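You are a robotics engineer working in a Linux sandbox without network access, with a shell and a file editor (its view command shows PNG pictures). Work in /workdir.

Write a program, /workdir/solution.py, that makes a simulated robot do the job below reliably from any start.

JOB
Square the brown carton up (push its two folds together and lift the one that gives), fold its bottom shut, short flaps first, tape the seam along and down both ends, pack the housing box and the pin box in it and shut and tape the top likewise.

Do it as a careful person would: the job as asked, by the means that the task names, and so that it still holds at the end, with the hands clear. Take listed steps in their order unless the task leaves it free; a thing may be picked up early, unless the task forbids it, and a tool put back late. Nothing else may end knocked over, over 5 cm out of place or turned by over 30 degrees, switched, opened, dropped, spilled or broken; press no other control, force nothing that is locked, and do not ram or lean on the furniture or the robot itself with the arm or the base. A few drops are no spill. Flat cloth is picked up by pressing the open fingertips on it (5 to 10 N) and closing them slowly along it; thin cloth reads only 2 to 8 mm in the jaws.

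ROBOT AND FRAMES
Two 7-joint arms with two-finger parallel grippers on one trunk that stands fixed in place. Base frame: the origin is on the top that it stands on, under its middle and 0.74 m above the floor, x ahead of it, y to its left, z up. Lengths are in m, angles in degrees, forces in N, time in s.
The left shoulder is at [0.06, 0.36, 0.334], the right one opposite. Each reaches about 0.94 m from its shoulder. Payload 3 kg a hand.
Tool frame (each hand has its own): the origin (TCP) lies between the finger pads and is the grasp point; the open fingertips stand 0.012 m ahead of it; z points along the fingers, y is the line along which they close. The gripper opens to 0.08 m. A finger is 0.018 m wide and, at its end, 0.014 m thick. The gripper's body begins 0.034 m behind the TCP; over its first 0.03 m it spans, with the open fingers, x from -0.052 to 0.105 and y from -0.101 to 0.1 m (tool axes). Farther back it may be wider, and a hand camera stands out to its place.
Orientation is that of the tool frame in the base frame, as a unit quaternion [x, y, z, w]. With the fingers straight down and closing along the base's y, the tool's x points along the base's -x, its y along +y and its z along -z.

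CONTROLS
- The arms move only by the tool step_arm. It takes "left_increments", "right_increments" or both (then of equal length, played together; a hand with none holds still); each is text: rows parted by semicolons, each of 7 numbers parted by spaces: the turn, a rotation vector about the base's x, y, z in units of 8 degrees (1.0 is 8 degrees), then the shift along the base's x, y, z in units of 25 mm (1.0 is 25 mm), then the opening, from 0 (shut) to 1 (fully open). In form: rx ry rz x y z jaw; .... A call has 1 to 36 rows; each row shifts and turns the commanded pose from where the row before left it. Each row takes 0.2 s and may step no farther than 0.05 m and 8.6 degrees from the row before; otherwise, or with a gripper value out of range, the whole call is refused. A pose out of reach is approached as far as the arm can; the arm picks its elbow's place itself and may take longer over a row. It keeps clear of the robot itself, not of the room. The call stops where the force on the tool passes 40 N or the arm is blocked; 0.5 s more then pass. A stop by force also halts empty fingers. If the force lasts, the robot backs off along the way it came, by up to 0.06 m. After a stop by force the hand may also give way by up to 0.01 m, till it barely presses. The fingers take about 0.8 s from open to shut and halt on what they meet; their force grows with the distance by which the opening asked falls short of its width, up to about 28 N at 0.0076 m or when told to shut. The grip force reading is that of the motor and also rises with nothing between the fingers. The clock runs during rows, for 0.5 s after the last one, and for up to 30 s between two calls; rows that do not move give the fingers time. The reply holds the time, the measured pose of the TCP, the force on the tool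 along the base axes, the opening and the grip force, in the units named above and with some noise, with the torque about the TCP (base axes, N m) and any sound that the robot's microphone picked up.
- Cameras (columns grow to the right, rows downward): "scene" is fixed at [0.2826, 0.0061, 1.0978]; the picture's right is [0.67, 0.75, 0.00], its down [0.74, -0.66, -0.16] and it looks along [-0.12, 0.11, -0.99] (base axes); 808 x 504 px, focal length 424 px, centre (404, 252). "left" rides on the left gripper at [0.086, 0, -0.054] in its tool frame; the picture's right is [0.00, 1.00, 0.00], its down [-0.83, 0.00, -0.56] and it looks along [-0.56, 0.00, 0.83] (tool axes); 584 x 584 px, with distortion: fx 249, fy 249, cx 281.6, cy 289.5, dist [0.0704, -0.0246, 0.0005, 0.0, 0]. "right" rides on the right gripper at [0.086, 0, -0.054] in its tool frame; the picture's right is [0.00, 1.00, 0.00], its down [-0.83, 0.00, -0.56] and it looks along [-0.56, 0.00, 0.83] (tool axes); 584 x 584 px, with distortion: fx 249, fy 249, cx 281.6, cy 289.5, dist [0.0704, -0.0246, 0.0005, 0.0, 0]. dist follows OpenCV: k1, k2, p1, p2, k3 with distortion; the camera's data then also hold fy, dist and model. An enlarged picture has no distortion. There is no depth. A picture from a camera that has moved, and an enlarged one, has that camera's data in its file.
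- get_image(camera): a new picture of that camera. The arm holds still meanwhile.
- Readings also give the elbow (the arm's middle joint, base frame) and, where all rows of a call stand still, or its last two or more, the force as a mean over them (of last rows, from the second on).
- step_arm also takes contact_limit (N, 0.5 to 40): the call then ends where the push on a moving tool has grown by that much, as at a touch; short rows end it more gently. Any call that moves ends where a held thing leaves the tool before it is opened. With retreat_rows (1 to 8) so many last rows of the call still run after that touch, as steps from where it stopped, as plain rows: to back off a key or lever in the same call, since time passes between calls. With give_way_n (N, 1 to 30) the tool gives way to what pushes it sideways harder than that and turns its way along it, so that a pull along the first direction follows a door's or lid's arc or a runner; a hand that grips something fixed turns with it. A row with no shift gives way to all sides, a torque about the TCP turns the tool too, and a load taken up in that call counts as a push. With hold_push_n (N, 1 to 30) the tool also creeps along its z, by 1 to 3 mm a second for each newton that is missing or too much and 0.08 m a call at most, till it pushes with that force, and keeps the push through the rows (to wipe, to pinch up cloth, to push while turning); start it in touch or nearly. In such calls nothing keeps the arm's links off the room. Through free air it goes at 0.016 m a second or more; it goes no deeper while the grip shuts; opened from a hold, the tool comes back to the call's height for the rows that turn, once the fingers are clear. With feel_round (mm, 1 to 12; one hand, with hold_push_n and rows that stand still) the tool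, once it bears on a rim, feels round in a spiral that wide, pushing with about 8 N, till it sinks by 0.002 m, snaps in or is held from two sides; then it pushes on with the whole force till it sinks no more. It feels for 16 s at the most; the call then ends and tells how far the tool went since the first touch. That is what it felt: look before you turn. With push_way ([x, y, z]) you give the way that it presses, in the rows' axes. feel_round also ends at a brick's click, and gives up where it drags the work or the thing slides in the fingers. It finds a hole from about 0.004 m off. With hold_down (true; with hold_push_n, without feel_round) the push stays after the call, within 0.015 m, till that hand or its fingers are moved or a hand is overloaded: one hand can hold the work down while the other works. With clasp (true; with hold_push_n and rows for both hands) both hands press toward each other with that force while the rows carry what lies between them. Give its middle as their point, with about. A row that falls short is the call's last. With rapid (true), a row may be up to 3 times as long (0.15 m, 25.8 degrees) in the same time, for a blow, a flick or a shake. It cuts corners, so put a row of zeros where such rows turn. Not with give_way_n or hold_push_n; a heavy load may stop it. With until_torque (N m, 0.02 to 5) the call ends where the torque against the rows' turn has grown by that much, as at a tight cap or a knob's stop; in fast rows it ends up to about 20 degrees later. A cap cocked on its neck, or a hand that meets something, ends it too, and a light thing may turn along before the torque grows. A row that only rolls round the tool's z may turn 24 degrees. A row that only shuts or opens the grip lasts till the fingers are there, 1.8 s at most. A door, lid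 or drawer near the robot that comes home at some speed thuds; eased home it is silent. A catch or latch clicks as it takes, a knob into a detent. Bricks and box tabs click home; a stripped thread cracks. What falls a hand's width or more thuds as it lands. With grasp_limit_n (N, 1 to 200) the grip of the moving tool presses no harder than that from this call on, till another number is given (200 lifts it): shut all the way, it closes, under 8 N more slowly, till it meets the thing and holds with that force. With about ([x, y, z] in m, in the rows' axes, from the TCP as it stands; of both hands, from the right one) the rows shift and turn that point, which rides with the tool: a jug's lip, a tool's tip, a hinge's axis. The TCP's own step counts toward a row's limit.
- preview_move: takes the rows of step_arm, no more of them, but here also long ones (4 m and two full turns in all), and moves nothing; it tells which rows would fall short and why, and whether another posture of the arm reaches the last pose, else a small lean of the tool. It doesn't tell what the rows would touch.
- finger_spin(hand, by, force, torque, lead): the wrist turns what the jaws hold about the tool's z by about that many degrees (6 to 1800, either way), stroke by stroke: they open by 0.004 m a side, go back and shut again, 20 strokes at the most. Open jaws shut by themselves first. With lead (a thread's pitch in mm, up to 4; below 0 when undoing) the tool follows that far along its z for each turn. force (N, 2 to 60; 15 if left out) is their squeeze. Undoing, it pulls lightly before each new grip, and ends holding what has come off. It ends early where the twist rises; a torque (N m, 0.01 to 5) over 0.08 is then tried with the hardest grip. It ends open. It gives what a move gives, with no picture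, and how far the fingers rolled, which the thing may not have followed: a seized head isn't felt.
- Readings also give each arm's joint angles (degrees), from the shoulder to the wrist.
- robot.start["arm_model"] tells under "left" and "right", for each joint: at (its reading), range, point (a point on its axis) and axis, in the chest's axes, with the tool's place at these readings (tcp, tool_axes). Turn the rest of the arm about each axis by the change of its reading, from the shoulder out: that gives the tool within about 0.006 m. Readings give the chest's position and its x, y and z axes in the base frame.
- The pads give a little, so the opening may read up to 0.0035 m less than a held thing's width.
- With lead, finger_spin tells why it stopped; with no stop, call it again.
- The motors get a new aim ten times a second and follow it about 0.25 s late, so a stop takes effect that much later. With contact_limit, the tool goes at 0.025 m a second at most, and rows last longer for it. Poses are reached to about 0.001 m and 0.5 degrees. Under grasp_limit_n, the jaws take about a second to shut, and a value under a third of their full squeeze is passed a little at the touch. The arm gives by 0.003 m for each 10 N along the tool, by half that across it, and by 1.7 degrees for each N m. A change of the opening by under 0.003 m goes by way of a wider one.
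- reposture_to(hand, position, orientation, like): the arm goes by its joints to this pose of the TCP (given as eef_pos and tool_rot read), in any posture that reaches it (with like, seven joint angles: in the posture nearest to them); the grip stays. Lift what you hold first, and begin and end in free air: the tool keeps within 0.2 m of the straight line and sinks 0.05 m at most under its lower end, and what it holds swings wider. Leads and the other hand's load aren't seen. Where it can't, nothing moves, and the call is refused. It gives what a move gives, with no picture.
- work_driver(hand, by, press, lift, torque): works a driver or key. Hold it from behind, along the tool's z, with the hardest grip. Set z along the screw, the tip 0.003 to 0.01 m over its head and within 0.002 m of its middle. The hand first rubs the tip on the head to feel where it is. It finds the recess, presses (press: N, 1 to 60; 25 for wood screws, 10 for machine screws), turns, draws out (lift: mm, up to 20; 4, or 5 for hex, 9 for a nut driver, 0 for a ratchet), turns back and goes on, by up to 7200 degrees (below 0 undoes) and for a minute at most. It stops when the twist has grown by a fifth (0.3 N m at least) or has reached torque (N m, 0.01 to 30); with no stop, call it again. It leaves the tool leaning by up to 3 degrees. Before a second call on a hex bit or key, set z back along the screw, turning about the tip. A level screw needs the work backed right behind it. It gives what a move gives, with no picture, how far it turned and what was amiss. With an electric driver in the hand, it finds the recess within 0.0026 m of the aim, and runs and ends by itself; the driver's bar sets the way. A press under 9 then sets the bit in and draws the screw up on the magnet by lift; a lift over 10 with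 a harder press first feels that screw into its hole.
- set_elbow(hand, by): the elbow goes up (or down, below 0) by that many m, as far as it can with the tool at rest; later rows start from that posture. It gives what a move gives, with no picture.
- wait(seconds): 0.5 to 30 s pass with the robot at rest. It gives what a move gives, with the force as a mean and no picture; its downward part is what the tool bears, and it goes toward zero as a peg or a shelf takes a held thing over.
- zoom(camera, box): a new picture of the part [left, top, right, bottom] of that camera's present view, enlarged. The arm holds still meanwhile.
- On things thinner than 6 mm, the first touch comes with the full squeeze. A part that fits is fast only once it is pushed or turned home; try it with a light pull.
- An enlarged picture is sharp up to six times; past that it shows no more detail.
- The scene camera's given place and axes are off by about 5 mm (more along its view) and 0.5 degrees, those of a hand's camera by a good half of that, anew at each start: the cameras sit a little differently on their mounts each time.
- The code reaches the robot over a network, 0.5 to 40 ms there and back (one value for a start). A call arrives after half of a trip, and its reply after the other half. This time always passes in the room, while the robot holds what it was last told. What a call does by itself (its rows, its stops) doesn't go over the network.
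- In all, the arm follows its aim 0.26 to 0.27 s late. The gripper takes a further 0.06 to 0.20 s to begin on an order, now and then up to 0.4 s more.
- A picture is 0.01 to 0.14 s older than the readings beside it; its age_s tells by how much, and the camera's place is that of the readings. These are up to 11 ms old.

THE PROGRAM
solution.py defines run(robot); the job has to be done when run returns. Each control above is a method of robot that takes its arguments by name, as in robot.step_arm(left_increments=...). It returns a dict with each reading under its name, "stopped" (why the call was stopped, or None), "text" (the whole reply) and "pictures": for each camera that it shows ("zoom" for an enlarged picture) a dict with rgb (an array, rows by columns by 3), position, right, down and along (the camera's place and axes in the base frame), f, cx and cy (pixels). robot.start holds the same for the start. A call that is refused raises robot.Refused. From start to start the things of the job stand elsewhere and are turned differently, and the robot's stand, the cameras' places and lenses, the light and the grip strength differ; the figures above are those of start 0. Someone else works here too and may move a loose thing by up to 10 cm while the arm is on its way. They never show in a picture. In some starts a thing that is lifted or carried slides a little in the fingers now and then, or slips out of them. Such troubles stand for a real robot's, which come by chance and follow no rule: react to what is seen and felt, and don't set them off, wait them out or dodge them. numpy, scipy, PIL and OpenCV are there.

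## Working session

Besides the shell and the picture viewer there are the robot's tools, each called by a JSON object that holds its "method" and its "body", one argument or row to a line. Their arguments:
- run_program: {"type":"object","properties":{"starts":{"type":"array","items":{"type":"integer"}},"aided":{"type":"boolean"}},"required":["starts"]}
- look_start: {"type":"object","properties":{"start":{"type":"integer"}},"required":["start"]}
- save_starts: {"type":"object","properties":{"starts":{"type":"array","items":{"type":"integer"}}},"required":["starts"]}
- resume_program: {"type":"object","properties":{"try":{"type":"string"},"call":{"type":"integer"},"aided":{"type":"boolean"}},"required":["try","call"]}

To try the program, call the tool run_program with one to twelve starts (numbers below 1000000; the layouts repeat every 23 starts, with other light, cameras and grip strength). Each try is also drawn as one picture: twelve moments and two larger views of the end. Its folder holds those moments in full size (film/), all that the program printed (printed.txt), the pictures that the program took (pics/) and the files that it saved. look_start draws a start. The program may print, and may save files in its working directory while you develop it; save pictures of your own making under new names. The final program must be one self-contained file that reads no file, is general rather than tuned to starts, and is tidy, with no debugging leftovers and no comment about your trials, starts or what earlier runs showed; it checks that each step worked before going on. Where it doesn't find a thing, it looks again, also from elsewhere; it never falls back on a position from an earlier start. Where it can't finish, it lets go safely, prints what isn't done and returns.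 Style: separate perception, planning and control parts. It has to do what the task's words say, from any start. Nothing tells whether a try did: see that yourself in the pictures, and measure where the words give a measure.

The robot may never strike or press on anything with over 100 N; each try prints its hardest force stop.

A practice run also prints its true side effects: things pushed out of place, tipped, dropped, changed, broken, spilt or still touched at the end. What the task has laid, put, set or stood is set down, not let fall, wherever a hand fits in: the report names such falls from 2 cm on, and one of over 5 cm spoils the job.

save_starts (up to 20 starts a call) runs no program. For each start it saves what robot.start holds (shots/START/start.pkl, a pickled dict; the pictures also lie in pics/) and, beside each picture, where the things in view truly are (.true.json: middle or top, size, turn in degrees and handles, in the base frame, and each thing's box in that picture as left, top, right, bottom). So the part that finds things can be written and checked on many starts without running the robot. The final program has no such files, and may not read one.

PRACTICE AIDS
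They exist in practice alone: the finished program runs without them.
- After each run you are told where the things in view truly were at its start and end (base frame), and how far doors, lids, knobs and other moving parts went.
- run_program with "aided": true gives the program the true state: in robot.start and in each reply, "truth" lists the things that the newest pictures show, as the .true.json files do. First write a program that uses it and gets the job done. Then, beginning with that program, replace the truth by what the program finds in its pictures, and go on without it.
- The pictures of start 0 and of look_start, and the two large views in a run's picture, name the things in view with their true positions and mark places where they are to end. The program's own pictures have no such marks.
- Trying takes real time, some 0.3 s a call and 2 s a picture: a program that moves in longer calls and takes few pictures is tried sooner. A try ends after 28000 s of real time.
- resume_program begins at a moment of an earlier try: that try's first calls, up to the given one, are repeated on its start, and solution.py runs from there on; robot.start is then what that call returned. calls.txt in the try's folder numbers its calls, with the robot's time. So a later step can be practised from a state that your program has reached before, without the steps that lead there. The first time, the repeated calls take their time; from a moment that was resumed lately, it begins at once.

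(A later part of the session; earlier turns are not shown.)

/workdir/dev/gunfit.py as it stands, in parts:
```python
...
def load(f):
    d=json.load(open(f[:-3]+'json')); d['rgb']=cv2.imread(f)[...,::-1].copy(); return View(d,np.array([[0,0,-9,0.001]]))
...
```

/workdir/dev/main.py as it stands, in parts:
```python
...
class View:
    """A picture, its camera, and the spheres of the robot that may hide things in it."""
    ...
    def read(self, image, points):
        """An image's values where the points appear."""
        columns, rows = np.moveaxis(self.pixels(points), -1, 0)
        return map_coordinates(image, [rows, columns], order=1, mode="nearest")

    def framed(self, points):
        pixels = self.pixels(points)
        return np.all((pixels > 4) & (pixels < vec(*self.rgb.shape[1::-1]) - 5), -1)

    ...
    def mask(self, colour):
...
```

{"method": "run_program", "body": {
  "starts": [176,177,178,179,180,181,182,183,184,185,186,187]
}}

```text
start 176: the program ran to its end; ended at 1862 s after 836 calls; force stops 0; side effects: none; picture: runs/118_start176/film.png
truly, at the start (base frame, m): housing box middle [0.043, 0.199, 0.015], turned -159.0 degrees; brown carton inside top [0.124, -0.112, 0.089], turned -80.0 degrees; pin box middle [0.192, 0.217, 0.02], turned -22.0 degrees; leaflet middle [0.49, -0.091, 0.133], turned -76.0 degrees; clipboard middle [0.5, 0.38, 0.009], turned -84.0 degrees; brown carton back top flap middle [0.289, -0.256, 0.012], turned to 0.0 degrees (shut 90.0, open 0.0)
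truly, at the end (base frame, m): brown carton middle [0.272, -0.026, 0.052], turned -93.0 degrees
truly, parts that move: brown carton back top flap turns from 90 (shut) to 0 (open) degrees: 0 at the start, -0.4 to 90.6 on the way, 90.6 at the end; brown carton left top flap turns from 90 (shut) to 0 (open) degrees: 0 at the start, -0.2 to 166 on the way, 96 at the end; brown carton left wall turns from 90 (shut) to 0 (open) degrees: 2 at the start, 2 to 135 on the way, 89.8 at the end; brown carton front top flap turns from 90 (shut) to 0 (open) degrees: 0 at the start, 0 to 90.6 on the way, 90.5 at the end; brown carton left bottom flap turns from 90 (shut) to 0 (open) degrees: 0 at the start, -0.2 to 170.2 on the way, 91.5 at the end; brown carton front bottom flap turns from 90 (shut) to 0 (open) degrees: 0 at the start, -1.7 to 90.6 on the way, 90 at the end; brown carton back wall turns from 90 (shut) to 0 (open) degrees: 178 at the start, 45 to 178 on the way, 90.2 at the end; brown carton back bottom flap turns from 90 (shut) to 0 (open) degrees: 0 at the start, 0 to 90.6 on the way, 90 at the end
While trying to tape the bottom: a thing slipped out of the fingers.
While trying to tape the bottom: a thing slipped out of the fingers.
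The carton is packed and taped.

start 177: the program ran to its end; ended at 1556 s after 702 calls; force stops 0; side effects: none; picture: runs/118_start177/film.png
truly, at the start (base frame, m): housing box middle [0.182, -0.109, 0.015], turned 94.0 degrees; brown carton inside top [0.16, 0.165, 0.089], turned 90.0 degrees; pin box middle [0.071, -0.166, 0.02], turned 74.0 degrees; brown carton back bottom flap middle [0.209, 0.335, 0.012], turned to 0.0 degrees (shut 90.0, open 0.0); brown carton back wall middle [0.115, 0.335, 0.012], turned to 178.0 degrees (shut 90.0, open 0.0); red tape gun middle [0.086, 0.586, 0.029], turned -170.0 degrees; brown carton front bottom flap middle [0.209, 0.165, 0.002], turned to 0.0 degrees (shut 90.0, open 0.0); brown carton left bottom flap middle [0.205, 0.13, 0.009], turned to 0.0 degrees (shut 90.0, open 0.0); brown carton back top flap middle [0.021, 0.335, 0.012], turned to 0.0 degrees (shut 90.0, open 0.0)
truly, at the end (base frame, m): brown carton middle [0.106, 0.044, 0.052], turned 89.0 degrees
truly, parts that move: brown carton back bottom flap turns from 90 (shut) to 0 (open) degrees: 0 at the start, -1.3 to 90.4 on the way, 90 at the end; brown carton back wall turns from 90 (shut) to 0 (open) degrees: 178 at the start, 45 to 178 on the way, 92.2 at the end; brown carton front bottom flap turns from 90 (shut) to 0 (open) degrees: 0 at the start, -0.7 to 90.3 on the way, 90 at the end; brown carton left bottom flap turns from 90 (shut) to 0 (open) degrees: 0 at the start, 0 to 169 on the way, 89.7 at the end; brown carton back top flap turns from 90 (shut) to 0 (open) degrees: 0 at the start, -1.2 to 90.4 on the way, 90.1 at the end; brown carton left wall turns from 90 (shut) to 0 (open) degrees: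 2 at the start, 2 to 135 on the way, 87.8 at the end; brown carton left top flap turns from 90 (shut) to 0 (open) degrees: 0 at the start, -0.2 to 168.8 on the way, 95.1 at the end; brown carton front top flap turns from 90 (shut) to 0 (open) degrees: 0 at the start, 0 to 90.4 on the way, 90.4 at the end
The carton is packed and taped.

start 178: the program ran to its end; ended at 2023 s after 923 calls; force stops 0; side effects: none; picture: runs/118_start178/film.png
truly, at the start (base frame, m): housing box middle [0.164, -0.151, 0.015], turned 116.0 degrees; brown carton inside top [0.16, 0.115, 0.089], turned 90.0 degrees; pin box middle [0.038, -0.199, 0.02], turned 83.0 degrees; brown carton back bottom flap middle [0.209, 0.285, 0.012], turned to 0.0 degrees (shut 90.0, open 0.0)
truly, at the end (base frame, m): brown carton middle [0.103, 0.05, 0.052], turned 88.0 degrees
truly, parts that move: brown carton back bottom flap turns from 90 (shut) to 0 (open) degrees: 0 at the start, 0 to 90.4 on the way, 90 at the end; brown carton left bottom flap turns from 90 (shut) to 0 (open) degrees: 0 at the start, 0 to 164.6 on the way, 89.7 at the end; brown carton left wall turns from 90 (shut) to 0 (open) degrees: 2 at the start, 2 to 135 on the way, 87.8 at the end; brown carton front bottom flap turns from 90 (shut) to 0 (open) degrees: 0 at the start, -0.2 to 90.4 on the way, 90 at the end; brown carton left top flap turns from 90 (shut) to 0 (open) degrees: 0 at the start, 0 to 166 on the way, 94.9 at the end; brown carton front top flap turns from 90 (shut) to 0 (open) degrees: 0 at the start, -1.5 to 90.4 on the way, 90.4 at the end; brown carton back wall turns from 90 (shut) to 0 (open) degrees: 178 at the start, 45 to 178 on the way, 92.2 at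 the end; brown carton back top flap turns from 90 (shut) to 0 (open) degrees: 0 at the start, -2.3 to 90.4 on the way, 90 at the end
While trying to tape the top: the tape does not lie along the seam and down both ends.
The carton is packed and taped.

start 179: the program ran to its end; ended at 1768 s after 814 calls; force stops 0; side effects: none; picture: runs/118_start179/film.png
truly, at the start (base frame, m): housing box middle [0.21, -0.087, 0.015], turned -49.0 degrees; brown carton inside top [0.16, 0.115, 0.089], turned 90.0 degrees; pin box middle [0.085, -0.151, 0.02], turned -31.0 degrees
truly, at the end (base frame, m): brown carton middle [0.104, 0.04, 0.052], turned 90.0 degrees
truly, parts that move: brown carton left bottom flap turns from 90 (shut) to 0 (open) degrees: 0 at the start, 0 to 163.7 on the way, 90 at the end; brown carton front bottom flap turns from 90 (shut) to 0 (open) degrees: 0 at the start, -0.5 to 90.4 on the way, 90 at the end; brown carton left wall turns from 90 (shut) to 0 (open) degrees: 2 at the start, 2 to 135 on the way, 87.7 at the end; brown carton left top flap turns from 90 (shut) to 0 (open) degrees: 0 at the start, -0.1 to 164.5 on the way, 94.8 at the end; brown carton front top flap turns from 90 (shut) to 0 (open) degrees: 0 at the start, -1.5 to 90.4 on the way, 90.4 at the end; brown carton back bottom flap turns from 90 (shut) to 0 (open) degrees: 0 at the start, 0 to 90.4 on the way, 90 at the end; brown carton back wall turns from 90 (shut) to 0 (open) degrees: 178 at the start, 45 to 178 on the way, 92.3 at the end; brown carton back top flap turns from 90 (shut) to 0 (open) degrees: 0 at the start, -1 to 90.4 on the way, 90 at the end
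While trying to tape the top: the carton does not come to its place.
The carton is packed and taped.

start 180: the program ran to its end; ended at 1622 s after 740 calls; force stops 0; side effects: none; picture: runs/118_start180/film.png
truly, at the start (base frame, m): housing box middle [0.192, -0.162, 0.015], turned -2.0 degrees; brown carton inside top [0.16, 0.165, 0.089], turned 90.0 degrees; pin box middle [0.023, -0.137, 0.02], turned -117.0 degrees; brown carton back bottom flap middle [0.209, 0.335, 0.012], turned to 0.0 degrees (shut 90.0, open 0.0); brown carton left bottom flap middle [0.205, 0.13, 0.009], turned to 0.0 degrees (shut 90.0, open 0.0)
truly, at the end (base frame, m): brown carton middle [0.105, 0.046, 0.052], turned 87.0 degrees
truly, parts that move: brown carton back bottom flap turns from 90 (shut) to 0 (open) degrees: 0 at the start, 0 to 90.4 on the way, 90 at the end; brown carton left bottom flap turns from 90 (shut) to 0 (open) degrees: 0 at the start, -0.4 to 165.1 on the way, 90.6 at the end; brown carton left wall turns from 90 (shut) to 0 (open) degrees: 2 at the start, 2 to 135 on the way, 87.7 at the end; brown carton front bottom flap turns from 90 (shut) to 0 (open) degrees: 0 at the start, -1.1 to 90.4 on the way, 90 at the end; brown carton left top flap turns from 90 (shut) to 0 (open) degrees: 0 at the start, -2 to 165.5 on the way, 94.8 at the end; brown carton front top flap turns from 90 (shut) to 0 (open) degrees: 0 at the start, -0.7 to 90.4 on the way, 90.4 at the end; brown carton back wall turns from 90 (shut) to 0 (open) degrees: 178 at the start, 45 to 178 on the way, 92.3 at the end; brown carton back top flap turns from 90 (shut) to 0 (open) degrees: 0 at the start, -1.3 to 90.4 on the way, 90 at the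 end
The carton is packed and taped.

start 181: the program ran to its end; ended at 1691 s after 767 calls; force stops 0; side effects: none; picture: runs/118_start181/film.png
truly, at the start (base frame, m): housing box middle [0.183, -0.152, 0.015], turned 82.0 degrees; brown carton inside top [0.16, 0.115, 0.089], turned 90.0 degrees; pin box middle [0.004, -0.157, 0.02], turned -166.0 degrees
truly, at the end (base frame, m): brown carton middle [0.105, 0.041, 0.052], turned 89.0 degrees
truly, parts that move: brown carton left bottom flap turns from 90 (shut) to 0 (open) degrees: 0 at the start, 0 to 166.7 on the way, 89.7 at the end; brown carton front bottom flap turns from 90 (shut) to 0 (open) degrees: 0 at the start, -0.6 to 90.4 on the way, 90 at the end; brown carton left wall turns from 90 (shut) to 0 (open) degrees: 2 at the start, 2 to 135 on the way, 87.8 at the end; brown carton left top flap turns from 90 (shut) to 0 (open) degrees: 0 at the start, -1.4 to 167.5 on the way, 95 at the end; brown carton front top flap turns from 90 (shut) to 0 (open) degrees: 0 at the start, -0.7 to 90.4 on the way, 90.4 at the end; brown carton back top flap turns from 90 (shut) to 0 (open) degrees: 0 at the start, -1 to 90.4 on the way, 90.1 at the end; brown carton back wall turns from 90 (shut) to 0 (open) degrees: 178 at the start, 45 to 178 on the way, 92.2 at the end; brown carton back bottom flap turns from 90 (shut) to 0 (open) degrees: 0 at the start, -0.2 to 90.4 on the way, 90 at the end
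The carton is packed and taped.

start 182: the program ran to its end; ended at 1688 s after 772 calls; force stops 0; side effects: none; picture: runs/118_start182/film.png
truly, at the start (base frame, m): housing box middle [0.12, 0.14, 0.015], turned 3.0 degrees; brown carton inside top [0.09, -0.165, 0.089], turned -90.0 degrees; pin box middle [0.253, 0.108, 0.02], turned 59.0 degrees; leaflet middle [0.529, -0.25, 0.133], turned -90.0 degrees; red tape gun middle [0.164, -0.586, 0.029], turned 10.0 degrees; brown carton right top flap middle [0.225, -0.37, 0.005], turned to -0.0 degrees (shut 90.0, open 0.0); brown carton back top flap middle [0.229, -0.335, 0.012], turned to 0.0 degrees (shut 90.0, open 0.0); brown carton back wall middle [0.135, -0.335, 0.012], turned to 178.0 degrees (shut 90.0, open 0.0)
truly, at the end (base frame, m): brown carton middle [0.271, -0.027, 0.052], turned -96.0 degrees
truly, parts that move: brown carton right top flap turns from 90 (shut) to 0 (open) degrees: -0 at the start, -0.4 to 166.2 on the way, 93.5 at the end; brown carton back top flap turns from 90 (shut) to 0 (open) degrees: 0 at the start, -1.3 to 90.4 on the way, 90.3 at the end; brown carton back wall turns from 90 (shut) to 0 (open) degrees: 178 at the start, 45 to 178 on the way, 92.3 at the end; brown carton left top flap turns from 90 (shut) to 0 (open) degrees: 0 at the start, -0.8 to 166.3 on the way, 96.1 at the end; brown carton left wall turns from 90 (shut) to 0 (open) degrees: 2 at the start, 2 to 135 on the way, 87.7 at the end; brown carton front top flap turns from 90 (shut) to 0 (open) degrees: 0 at the start, -1.4 to 90.4 on the way, 90.4 at the end; brown carton left bottom flap turns from 90 (shut) to 0 (open) degrees: 0 at the start, 0 to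 164.9 on the way, 89.7 at the end; brown carton front bottom flap turns from 90 (shut) to 0 (open) degrees: 0 at the start, -0.7 to 90.3 on the way, 90 at the end
While trying to pack the boxes: a finger met something beside the pin box.
The carton is packed and taped.

start 183: the program ran to its end; ended at 1648 s after 756 calls; force stops 0; side effects: none; picture: runs/118_start183/film.png
truly, at the start (base frame, m): housing box middle [0.204, -0.112, 0.015], turned 144.0 degrees; brown carton inside top [0.16, 0.115, 0.089], turned 90.0 degrees; pin box middle [0.017, -0.173, 0.02], turned 66.0 degrees; brown carton back bottom flap middle [0.209, 0.285, 0.012], turned to 0.0 degrees (shut 90.0, open 0.0)
truly, at the end (base frame, m): brown carton middle [0.105, 0.044, 0.052], turned 89.0 degrees
truly, parts that move: brown carton back bottom flap turns from 90 (shut) to 0 (open) degrees: 0 at the start, 0 to 90.4 on the way, 90 at the end; brown carton left bottom flap turns from 90 (shut) to 0 (open) degrees: 0 at the start, -0.3 to 168.6 on the way, 91.2 at the end; brown carton left wall turns from 90 (shut) to 0 (open) degrees: 2 at the start, 2 to 135 on the way, 87.7 at the end; brown carton front bottom flap turns from 90 (shut) to 0 (open) degrees: 0 at the start, -1.9 to 90.4 on the way, 90 at the end; brown carton left top flap turns from 90 (shut) to 0 (open) degrees: 0 at the start, -1.5 to 165.8 on the way, 95.8 at the end; brown carton front top flap turns from 90 (shut) to 0 (open) degrees: 0 at the start, -0.2 to 90.4 on the way, 90.4 at the end; brown carton back wall turns from 90 (shut) to 0 (open) degrees: 178 at the start, 45 to 178 on the way, 92.3 at the end; brown carton back top flap turns from 90 (shut) to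 0 (open) degrees: 0 at the start, -2 to 90.4 on the way, 90.1 at the end
While trying to set the boxes aside: a finger met something beside the housing box.
The carton is packed and taped.

start 184: the program ran to its end; ended at 1740 s after 792 calls; force stops 0; side effects: none; picture: runs/118_start184/film.png
truly, at the start (base frame, m): housing box middle [0.196, -0.172, 0.015], turned -57.0 degrees; brown carton inside top [0.16, 0.165, 0.089], turned 90.0 degrees; pin box middle [0.043, -0.122, 0.02], turned -80.0 degrees; brown carton back bottom flap middle [0.209, 0.335, 0.012], turned to 0.0 degrees (shut 90.0, open 0.0)
truly, at the end (base frame, m): brown carton middle [0.103, 0.039, 0.052], turned 90.0 degrees
truly, parts that move: brown carton back bottom flap turns from 90 (shut) to 0 (open) degrees: 0 at the start, 0 to 90.4 on the way, 90 at the end; brown carton left bottom flap turns from 90 (shut) to 0 (open) degrees: 0 at the start, 0 to 165.7 on the way, 91.9 at the end; brown carton left wall turns from 90 (shut) to 0 (open) degrees: 2 at the start, 2 to 135 on the way, 87.7 at the end; brown carton front bottom flap turns from 90 (shut) to 0 (open) degrees: 0 at the start, -0.3 to 90.4 on the way, 90 at the end; brown carton left top flap turns from 90 (shut) to 0 (open) degrees: 0 at the start, -0.1 to 164.7 on the way, 95 at the end; brown carton front top flap turns from 90 (shut) to 0 (open) degrees: 0 at the start, -1.4 to 90.4 on the way, 90.4 at the end; brown carton back wall turns from 90 (shut) to 0 (open) degrees: 178 at the start, 45 to 178 on the way, 92.3 at the end; brown carton back top flap turns from 90 (shut) to 0 (open) degrees: 0 at the start, -1.8 to 90.4 on the way, 90 at the end
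While trying to pack the boxes: a thing slipped out of the fingers.
The carton is packed and taped.

start 185: the program ran to its end; ended at 1638 s after 745 calls; force stops 0; side effects: none; picture: runs/118_start185/film.png
truly, at the start (base frame, m): housing box middle [0.193, -0.101, 0.015], turned 100.0 degrees; brown carton inside top [0.16, 0.115, 0.089], turned 90.0 degrees; pin box middle [0.004, -0.161, 0.02], turned -43.0 degrees; brown carton back bottom flap middle [0.209, 0.285, 0.012], turned to 0.0 degrees (shut 90.0, open 0.0)
truly, at the end (base frame, m): brown carton middle [0.104, 0.047, 0.052], turned 86.0 degrees
truly, parts that move: brown carton back bottom flap turns from 90 (shut) to 0 (open) degrees: 0 at the start, -1.5 to 90.4 on the way, 90 at the end; brown carton left bottom flap turns from 90 (shut) to 0 (open) degrees: 0 at the start, 0 to 168.4 on the way, 90.1 at the end; brown carton front bottom flap turns from 90 (shut) to 0 (open) degrees: 0 at the start, -1.8 to 90.4 on the way, 90 at the end; brown carton left wall turns from 90 (shut) to 0 (open) degrees: 2 at the start, 2 to 135 on the way, 87.9 at the end; brown carton left top flap turns from 90 (shut) to 0 (open) degrees: 0 at the start, -2.3 to 164.4 on the way, 95.2 at the end; brown carton front top flap turns from 90 (shut) to 0 (open) degrees: 0 at the start, -1.2 to 90.4 on the way, 90.4 at the end; brown carton back wall turns from 90 (shut) to 0 (open) degrees: 178 at the start, 45 to 178 on the way, 92.1 at the end; brown carton back top flap turns from 90 (shut) to 0 (open) degrees: 0 at the start, -1.6 to 90.4 on the way, 90.1 at the end
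The carton is packed and taped.

start 186: the program ran to its end; ended at 1560 s after 708 calls; force stops 0; side effects: none; picture: runs/118_start186/film.png
truly, at the start (base frame, m): housing box middle [0.092, 0.176, 0.015], turned 35.0 degrees; brown carton inside top [0.09, -0.165, 0.089], turned -90.0 degrees; pin box middle [0.215, 0.147, 0.02], turned -77.0 degrees; leaflet middle [0.529, -0.25, 0.133], turned -90.0 degrees; brown carton left top flap middle [0.225, -0.13, 0.009], turned to 0.0 degrees (shut 90.0, open 0.0); clipboard middle [0.5, 0.28, 0.009], turned -84.0 degrees; brown carton front top flap middle [0.229, -0.165, 0.002], turned to 0.0 degrees (shut 90.0, open 0.0); red tape gun middle [0.164, -0.586, 0.029], turned 10.0 degrees; brown carton right top flap middle [0.225, -0.37, 0.005], turned to -0.0 degrees (shut 90.0, open 0.0); brown carton back top flap middle [0.229, -0.335, 0.012], turned to 0.0 degrees (shut 90.0, open 0.0); brown carton left wall middle [0.135, -0.13, 0.009], turned to 2.0 degrees (shut 90.0, open 0.0)
truly, at the end (base frame, m): brown carton middle [0.274, -0.021, 0.052], turned -95.0 degrees
truly, parts that move: brown carton left top flap turns from 90 (shut) to 0 (open) degrees: 0 at the start, -0.8 to 167.5 on the way, 94 at the end; brown carton front top flap turns from 90 (shut) to 0 (open) degrees: 0 at the start, -2.1 to 90.4 on the way, 90.3 at the end; brown carton right top flap turns from 90 (shut) to 0 (open) degrees: -0 at the start, -1.1 to 162.8 on the way, 93.9 at the end; brown carton back top flap turns from 90 (shut) to 0 (open) degrees: 0 at the start, -1.2 to 90.4 on the way, 90.4 at the end; brown carton left wall turns from 90 (shut) to 0 (open) degrees: 2 at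 the start, 2 to 135 on the way, 87.8 at the end; brown carton left bottom flap turns from 90 (shut) to 0 (open) degrees: 0 at the start, -0.1 to 164.9 on the way, 90.5 at the end; brown carton front bottom flap turns from 90 (shut) to 0 (open) degrees: 0 at the start, -0.7 to 90.4 on the way, 90 at the end; brown carton back wall turns from 90 (shut) to 0 (open) degrees: 178 at the start, 45 to 178 on the way, 92.2 at the end
The carton is packed and taped.

start 187: the program ran to its end; ended at 1606 s after 724 calls; force stops 0; side effects: none; picture: runs/118_start187/film.png
truly, at the start (base frame, m): housing box middle [0.066, 0.174, 0.015], turned 157.0 degrees; brown carton inside top [0.101, -0.061, 0.089], turned -100.0 degrees; pin box middle [0.243, 0.132, 0.02], turned -16.0 degrees; leaflet middle [0.559, -0.073, 0.133], turned -87.0 degrees; clipboard middle [0.5, 0.38, 0.009], turned -84.0 degrees; brown carton front top flap middle [0.237, -0.084, 0.002], turned to 0.0 degrees (shut 90.0, open 0.0); brown carton left top flap middle [0.239, -0.049, 0.009], turned to 0.0 degrees (shut 90.0, open 0.0); brown carton back top flap middle [0.209, -0.252, 0.012], turned to 0.0 degrees (shut 90.0, open 0.0)
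truly, at the end (base frame, m): brown carton middle [0.271, -0.026, 0.052], turned -95.0 degrees
truly, parts that move: brown carton front top flap turns from 90 (shut) to 0 (open) degrees: 0 at the start, -0.5 to 90.4 on the way, 90.3 at the end; brown carton left top flap turns from 90 (shut) to 0 (open) degrees: 0 at the start, -0.3 to 166.4 on the way, 93.9 at the end; brown carton back top flap turns from 90 (shut) to 0 (open) degrees: 0 at the start, -2.4 to 90.4 on the way, 90.4 at the end; brown carton left wall turns from 90 (shut) to 0 (open) degrees: 2 at the start, 2 to 135 on the way, 87.9 at the end; brown carton left bottom flap turns from 90 (shut) to 0 (open) degrees: 0 at the start, -0.4 to 166.5 on the way, 90.4 at the end; brown carton front bottom flap turns from 90 (shut) to 0 (open) degrees: 0 at the start, -0.3 to 90.4 on the way, 90 at the end; brown carton back wall turns from 90 (shut) to 0 (open) degrees: 178 at the start, 45 to 178 on the way, 92.1 at the end; brown carton back bottom flap turns from 90 (shut) to 0 (open) degrees: 0 at the start, -1.8 to 90.4 on the way, 90 at the end
The carton is packed and taped.
```

```bash
cd /workdir; cmp solution.py dev/solution_ctx20b.py && echo same; cat dev/ends.py; python3 dev/ends.py 118; for s in runs/118_start*; do echo $s $(ls $s/pics/*.png | wc -l); done
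```

```text
same
"""ends.py run_dir_prefixes... : rectified seam and end walls of both tapings, one row a start"""
import sys,json,glob,os; sys.path.insert(0,'/workdir/dev')
from main import *
from PIL import Image
def load(f):
    p=json.load(open(f)); p['rgb']=np.array(Image.open(f[:-4]+'png').convert('RGB')); return View(p,np.zeros((0,4)))
def rect(v,c,P):
    Q=carry_points(c.frame,P.reshape(-1,3)).reshape(P.shape)
    im=np.stack([v.read(v.rgb[...,k].astype(float),Q) for k in range(3)],-1)
    return np.clip(im*235/max(np.percentile(im,99),120),0,255).astype(np.uint8)
S=0.00095
def row(run):
    fs=sorted(glob.glob(run+'/pics/*.json'),key=lambda f:int(os.path.basename(f).split('_')[0])); J=[json.load(open(f)) for f in fs]; out=[]
    for middle in (OPEN_END,UPRIGHT_MIDDLE):
        z=middle+SHUT_END+0.134
        I=[i for i in range(10,len(fs)-1) if all(abs(J[k]['position'][2]-z)<0.006 and 0.15<abs(J[k]['position'][1])<0.32 and abs(J[k]['along'][1])>0.45 for k in (i,i+1))]
        if not I: out+=[np.zeros((150,720,3),np.uint8)]; continue
        i=I[-1]; v=load(fs[i-1]); y=(J[i]['position'][1]+J[i+1]['position'][1])/2
        c,m=fit_carton(v,Carton(0.19,y,0,middle).shut)
        u,w=np.meshgrid(np.arange(-150,150)*S,np.arange(-75,75)*S*1.4); ims=[rect(v,c,np.stack([w,u,np.full_like(u,c.top)],-1))]
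        for k in (i,i+1):
            end=np.sign(J[k]['position'][1]-y); u,d=np.meshgrid(np.arange(-105,105)*S,np.arange(-20,130)*S*0.8)
            im=rect(load(fs[k]),c,np.stack([u,np.full_like(u,end*0.124),c.top-d],-1))
            for cm in range(0,10,2): im[20+int(cm/100/S/0.8),:14]=255
            ims.append(im)
        out+=ims
    im=np.ascontiguousarray(np.hstack(out)); cv2.putText(im,run.split('/')[-1],(4,12),0,0.45,(255,255,0),1); return im
runs=[r for a in sys.argv[1:] for r in sorted(glob.glob(f'/workdir/runs/{a}*'))]
Image.fromarray(np.vstack([row(r) for r in runs])).save('/workdir/view/a.png')
runs/118_start176 67
runs/118_start177 58
runs/118_start178 69
runs/118_start179 68
runs/118_start180 58
runs/118_start181 63
runs/118_start182 65
runs/118_start183 62
runs/118_start184 65
runs/118_start185 62
runs/118_start186 60
runs/118_start187 63
```

View /workdir/view/a.png

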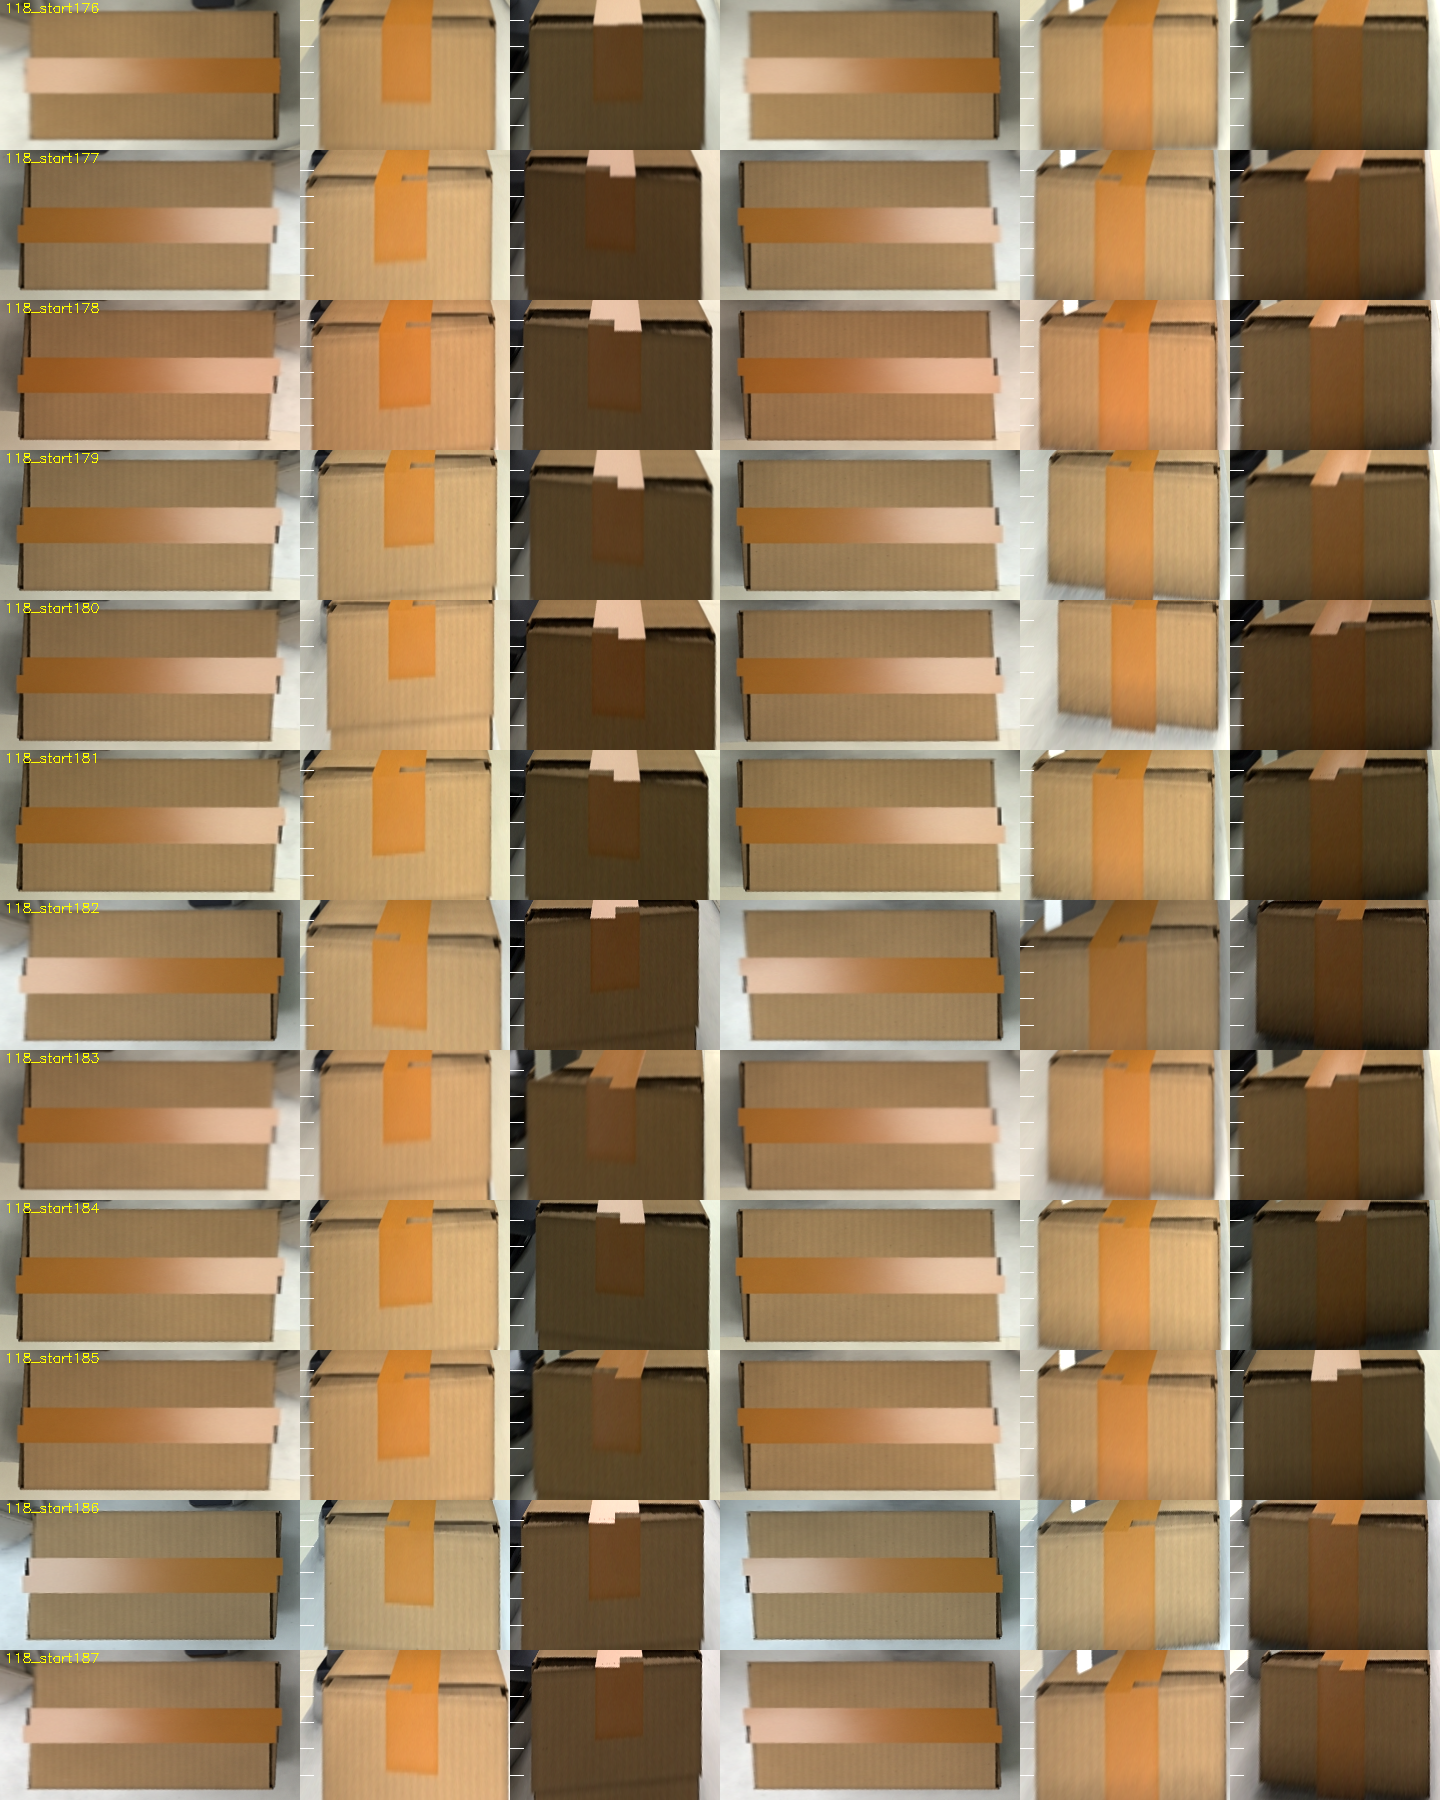

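```bash
cd /workdir; cat > dev/packed.py <<'E'
"""packed.py NNN: the last view into the open carton of each try"""
import sys,json,glob,os; sys.path.insert(0,'/workdir/dev')
from main import *
from PIL import Image
tiles=[]
for run in sorted(glob.glob(f'/workdir/runs/{sys.argv[1]}_*')):
    fs=sorted(glob.glob(run+'/pics/*.json'),key=lambda f:int(os.path.basename(f).split('_')[0])); best=None
    for f in fs[len(fs)//2:]:
        p=json.load(open(f)); p['rgb']=np.array(Image.open(f[:-4]+'png').convert('RGB')); v=View(p,np.zeros((0,4)))
        u,w=np.meshgrid(np.arange(-160,160)*0.001,np.arange(-130,130)*0.001); P=np.stack([0.2+w,u,np.full_like(u,0.06)],-1)
        inner=P[70:190,60:260]; g,b=(v.read(v.mask(c),inner).mean() for c in('green','blue'))
        if v.framed(inner).all() and min(g,b)>0.02:
            best=np.stack([v.read(v.rgb[...,k].astype(float),P) for k in range(3)],-1),f
            break
    im=np.zeros((260,320,3),np.uint8) if best is None else np.ascontiguousarray(np.clip(best[0]*235/np.percentile(best[0],97),0,255).astype(np.uint8))
    cv2.putText(im,run.split('/')[-1]+(' '+os.path.basename(best[1])[:3] if best else ''),(4,12),0,0.45,(255,255,0),1); tiles.append(im)
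tiles+=[tiles[0]*0]*(-len(tiles)%4)
Image.fromarray(np.vstack([np.hstack(tiles[i:i+4]) for i in range(0,len(tiles),4)])).save('/workdir/view/b.png')
E
python3 dev/packed.py 118; cat dev/sheet.py; ls runs/118_start178/pics | grep png | tail -25 | tr '\n' ' '
```

```text
"""sheet.py run[_start] [first last|a,b,c] [-c cols] [-h height] [-n filter]: contact sheet -> view/a.png"""
import sys,glob,cv2,numpy as np,os
a=sys.argv[1:]; cols=3; H=420
if '-c' in a: i=a.index('-c'); cols=int(a[i+1]); del a[i:i+2]
if '-h' in a: i=a.index('-h'); H=int(a[i+1]); del a[i:i+2]
pat=''
if '-n' in a: i=a.index('-n'); pat=a[i+1]; del a[i:i+2]
r,*s=a[0].split('_'); runs=sorted(glob.glob(f'/workdir/runs/{int(r):03d}_start{s[0] if s else "*"}'))
num=lambda f:int(os.path.basename(f).split('_')[0]); fs=[]
for run in runs:
    g=sorted(glob.glob(run+'/pics/*.png'))
    if len(a)>1 and ',' in a[1]: g=[f for f in g if num(f) in [int(x) for x in a[1].split(',') if x]]
    else: g=[f for f in g if (int(a[1]) if len(a)>1 else 1)<=num(f)<=(int(a[2]) if len(a)>2 else 9999)]
    fs+=[f for f in g if pat in os.path.basename(f)]
ims=[]
for f in fs:
    im=cv2.imread(f); im=cv2.resize(im,(int(im.shape[1]*H/im.shape[0]),H),interpolation=cv2.INTER_AREA)
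    g=np.percentile(im,98); im=np.clip(im*(235/max(g,120)),0,255).astype(np.uint8)
    cv2.putText(im,f.split('/')[-3][9:]+':'+os.path.basename(f)[:-4],(4,16),0,0.5,(0,255,255),1); ims.append(im)
rows=[np.hstack(ims[i:i+cols]) for i in range(0,len(ims),cols)]; W=max(r.shape[1] for r in rows)
cv2.imwrite('/workdir/view/a.png',np.vstack([np.pad(r,((0,0),(0,W-r.shape[1]),(0,0))) for r in rows])); print(runs,len(fs))
569_right.png 571_right.png 583_right.png 600_left.png 613_left.png 630_right.png 645_right.png 659_right.png 662_right.png 675_right.png 685_right.png 695_right.png 716_left.png 816_right.png 820_right.png 827_left.png 837_right.png 839_right.png 844_right.png 851_left.png 866_right.png 886_left.png 974_right.png 979_right.png 986_left.png 
```

View /workdir/view/b.png

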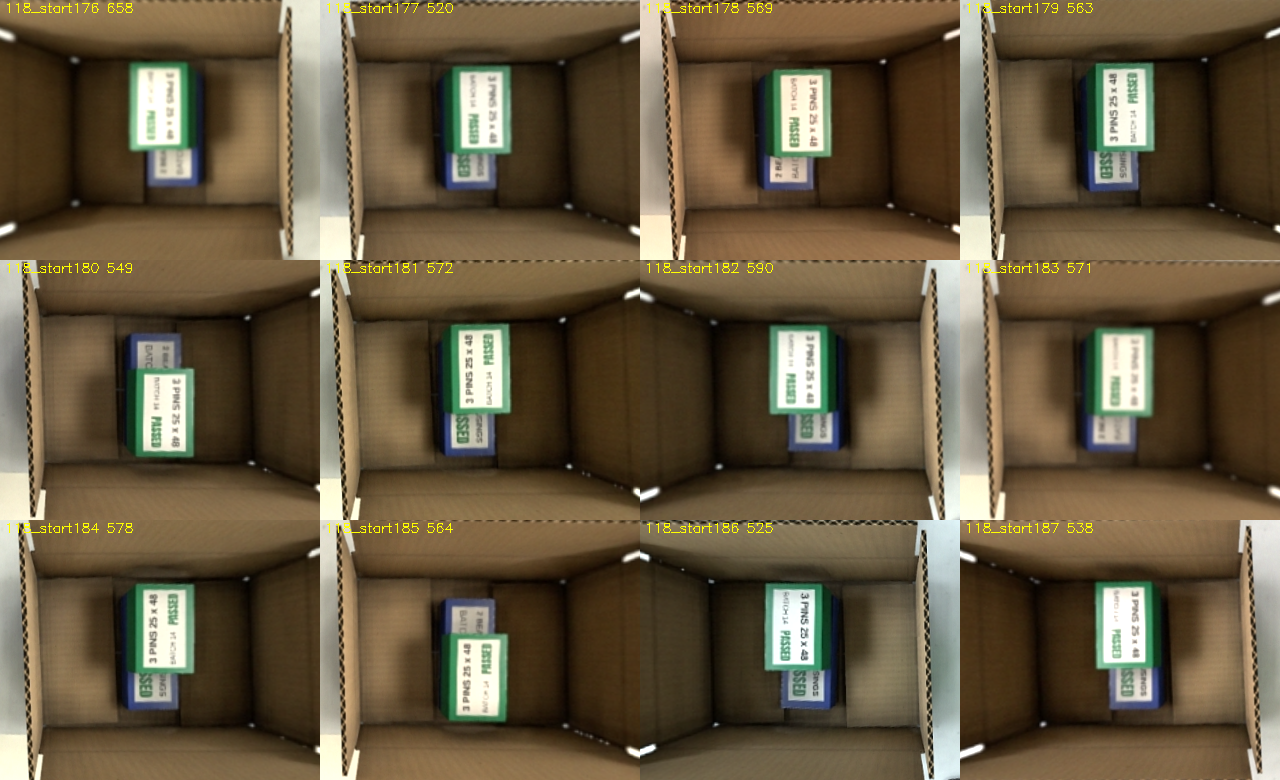

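```bash
cd /workdir; python3 dev/sheet.py 118_178 816,820,827,839,844,851,974,979,986 -c 3 -h 440
```

```text
['/workdir/runs/118_start178'] 9
```

View /workdir/view/a.png

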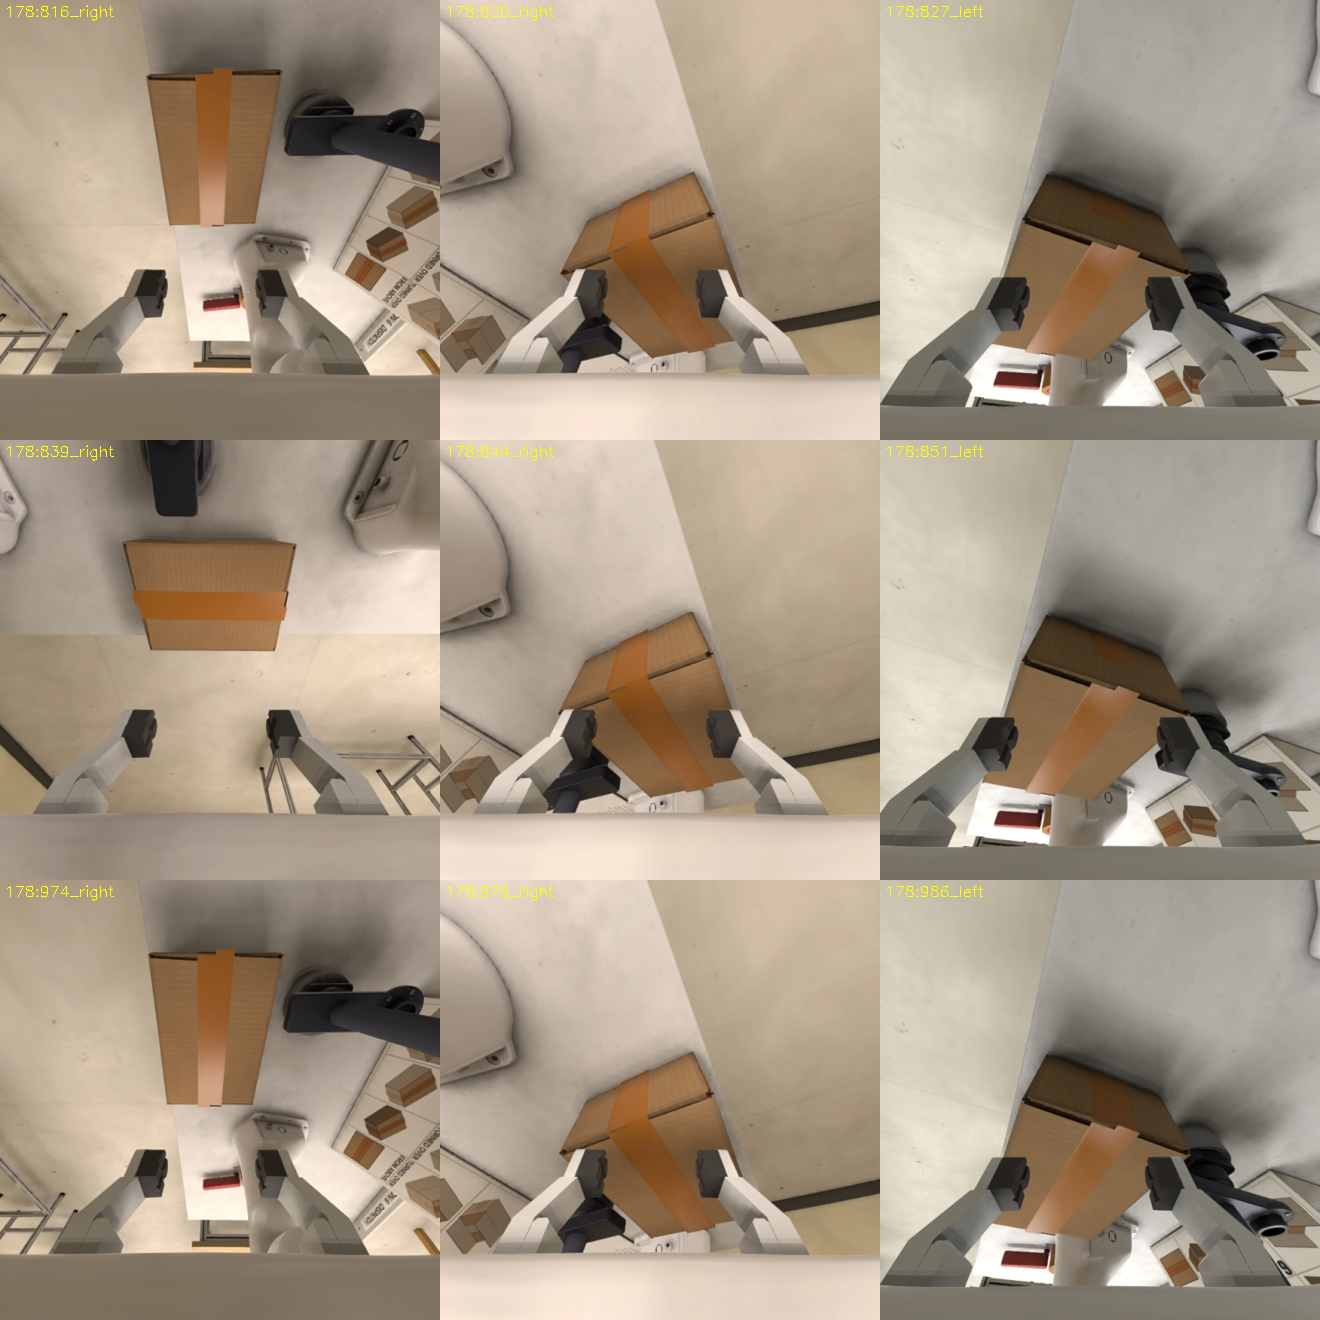

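```bash
cd /workdir; for s in 176 179 182 183 184; do echo $s: $(ls runs/118_start$s/pics | grep png | sed 's/.png//; s/_left/l/; s/_right/r/; s/_scene/s/' | tr '\n' ' '); done
```

```text
176: 000l 000r 000s 006l 012l 015r 021r 029l 032l 039r 042r 053r 069r 082r 097l 102l 115l 148l 198l 200l 224l 227l 240l 258r 271r 289l 305l 320l 323l 336l 347l 364r 375r 398r 417r 419s 440l 461r 546l 553l 562r 568l 577l 586l 588l 610l 612l 618r 632l 634l 641r 658l 660l 671l 689r 701r 718l 733l 747l 750l 763l 773l 783l 800r 886l 891l 898r
179: 000l 000r 000s 007l 014l 016r 022r 031r 034r 041l 044l 051l 065l 078l 093r 098r 113r 139r 190r 192r 218r 221r 233r 251l 264l 282r 298r 313r 316r 329r 340r 361l 448r 455r 464l 470r 480r 491r 494r 517r 519r 525l 538r 540r 548l 563r 565r 577r 594l 607l 624r 639r 653r 656r 669r 679r 689r 699r 710r 720r 729r 742r 752r 762r 781l 862r 869r 876l
182: 000l 000r 000s 007l 014l 016r 022r 031l 034l 041r 044r 049r 066r 082l 086l 100l 126l 178l 180l 202l 205l 218l 236r 248r 267l 282l 297l 300l 313l 331r 422l 430l 439r 445l 455l 466l 476l 486l 489l 511l 514l 520r 533l 535l 543r 555l 562r 565r 575r 590l 592l 604l 621r 634r 651l 666l 680l 683l 696l 706l 716l 735r 818l 825l 833r
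183: 000l 000r 000s 006l 012l 015r 021r 030r 033r 040l 043l 050l 066l 069l 083l 096l 111r 115r 130r 155r 207r 209r 235r 239r 251r 269l 281l 299r 314r 329r 332r 345r 366l 457r 464r 473l 479r 488r 498r 500r 522r 524r 530l 544r 547r 554l 571r 573r 584r 602l 614l 632r 646r 661r 664r 676r 686r 697r 717l 806r 810r 817l
184: 000l 000r 000s 006l 012l 015r 021r 030r 033r 040l 043l 050l 069l 083l 098r 102r 116r 142r 194r 196r 222r 225r 236r 254l 267l 285r 301r 316r 319r 332r 343r 364l 450r 458r 466l 472r 482r 491r 493r 514r 516r 521l 535r 538r 545l 556r 563l 578r 580r 592r 609l 622l 639r 653r 666r 669r 680r 690r 700r 710r 721r 741l 841r 847r 854l
```

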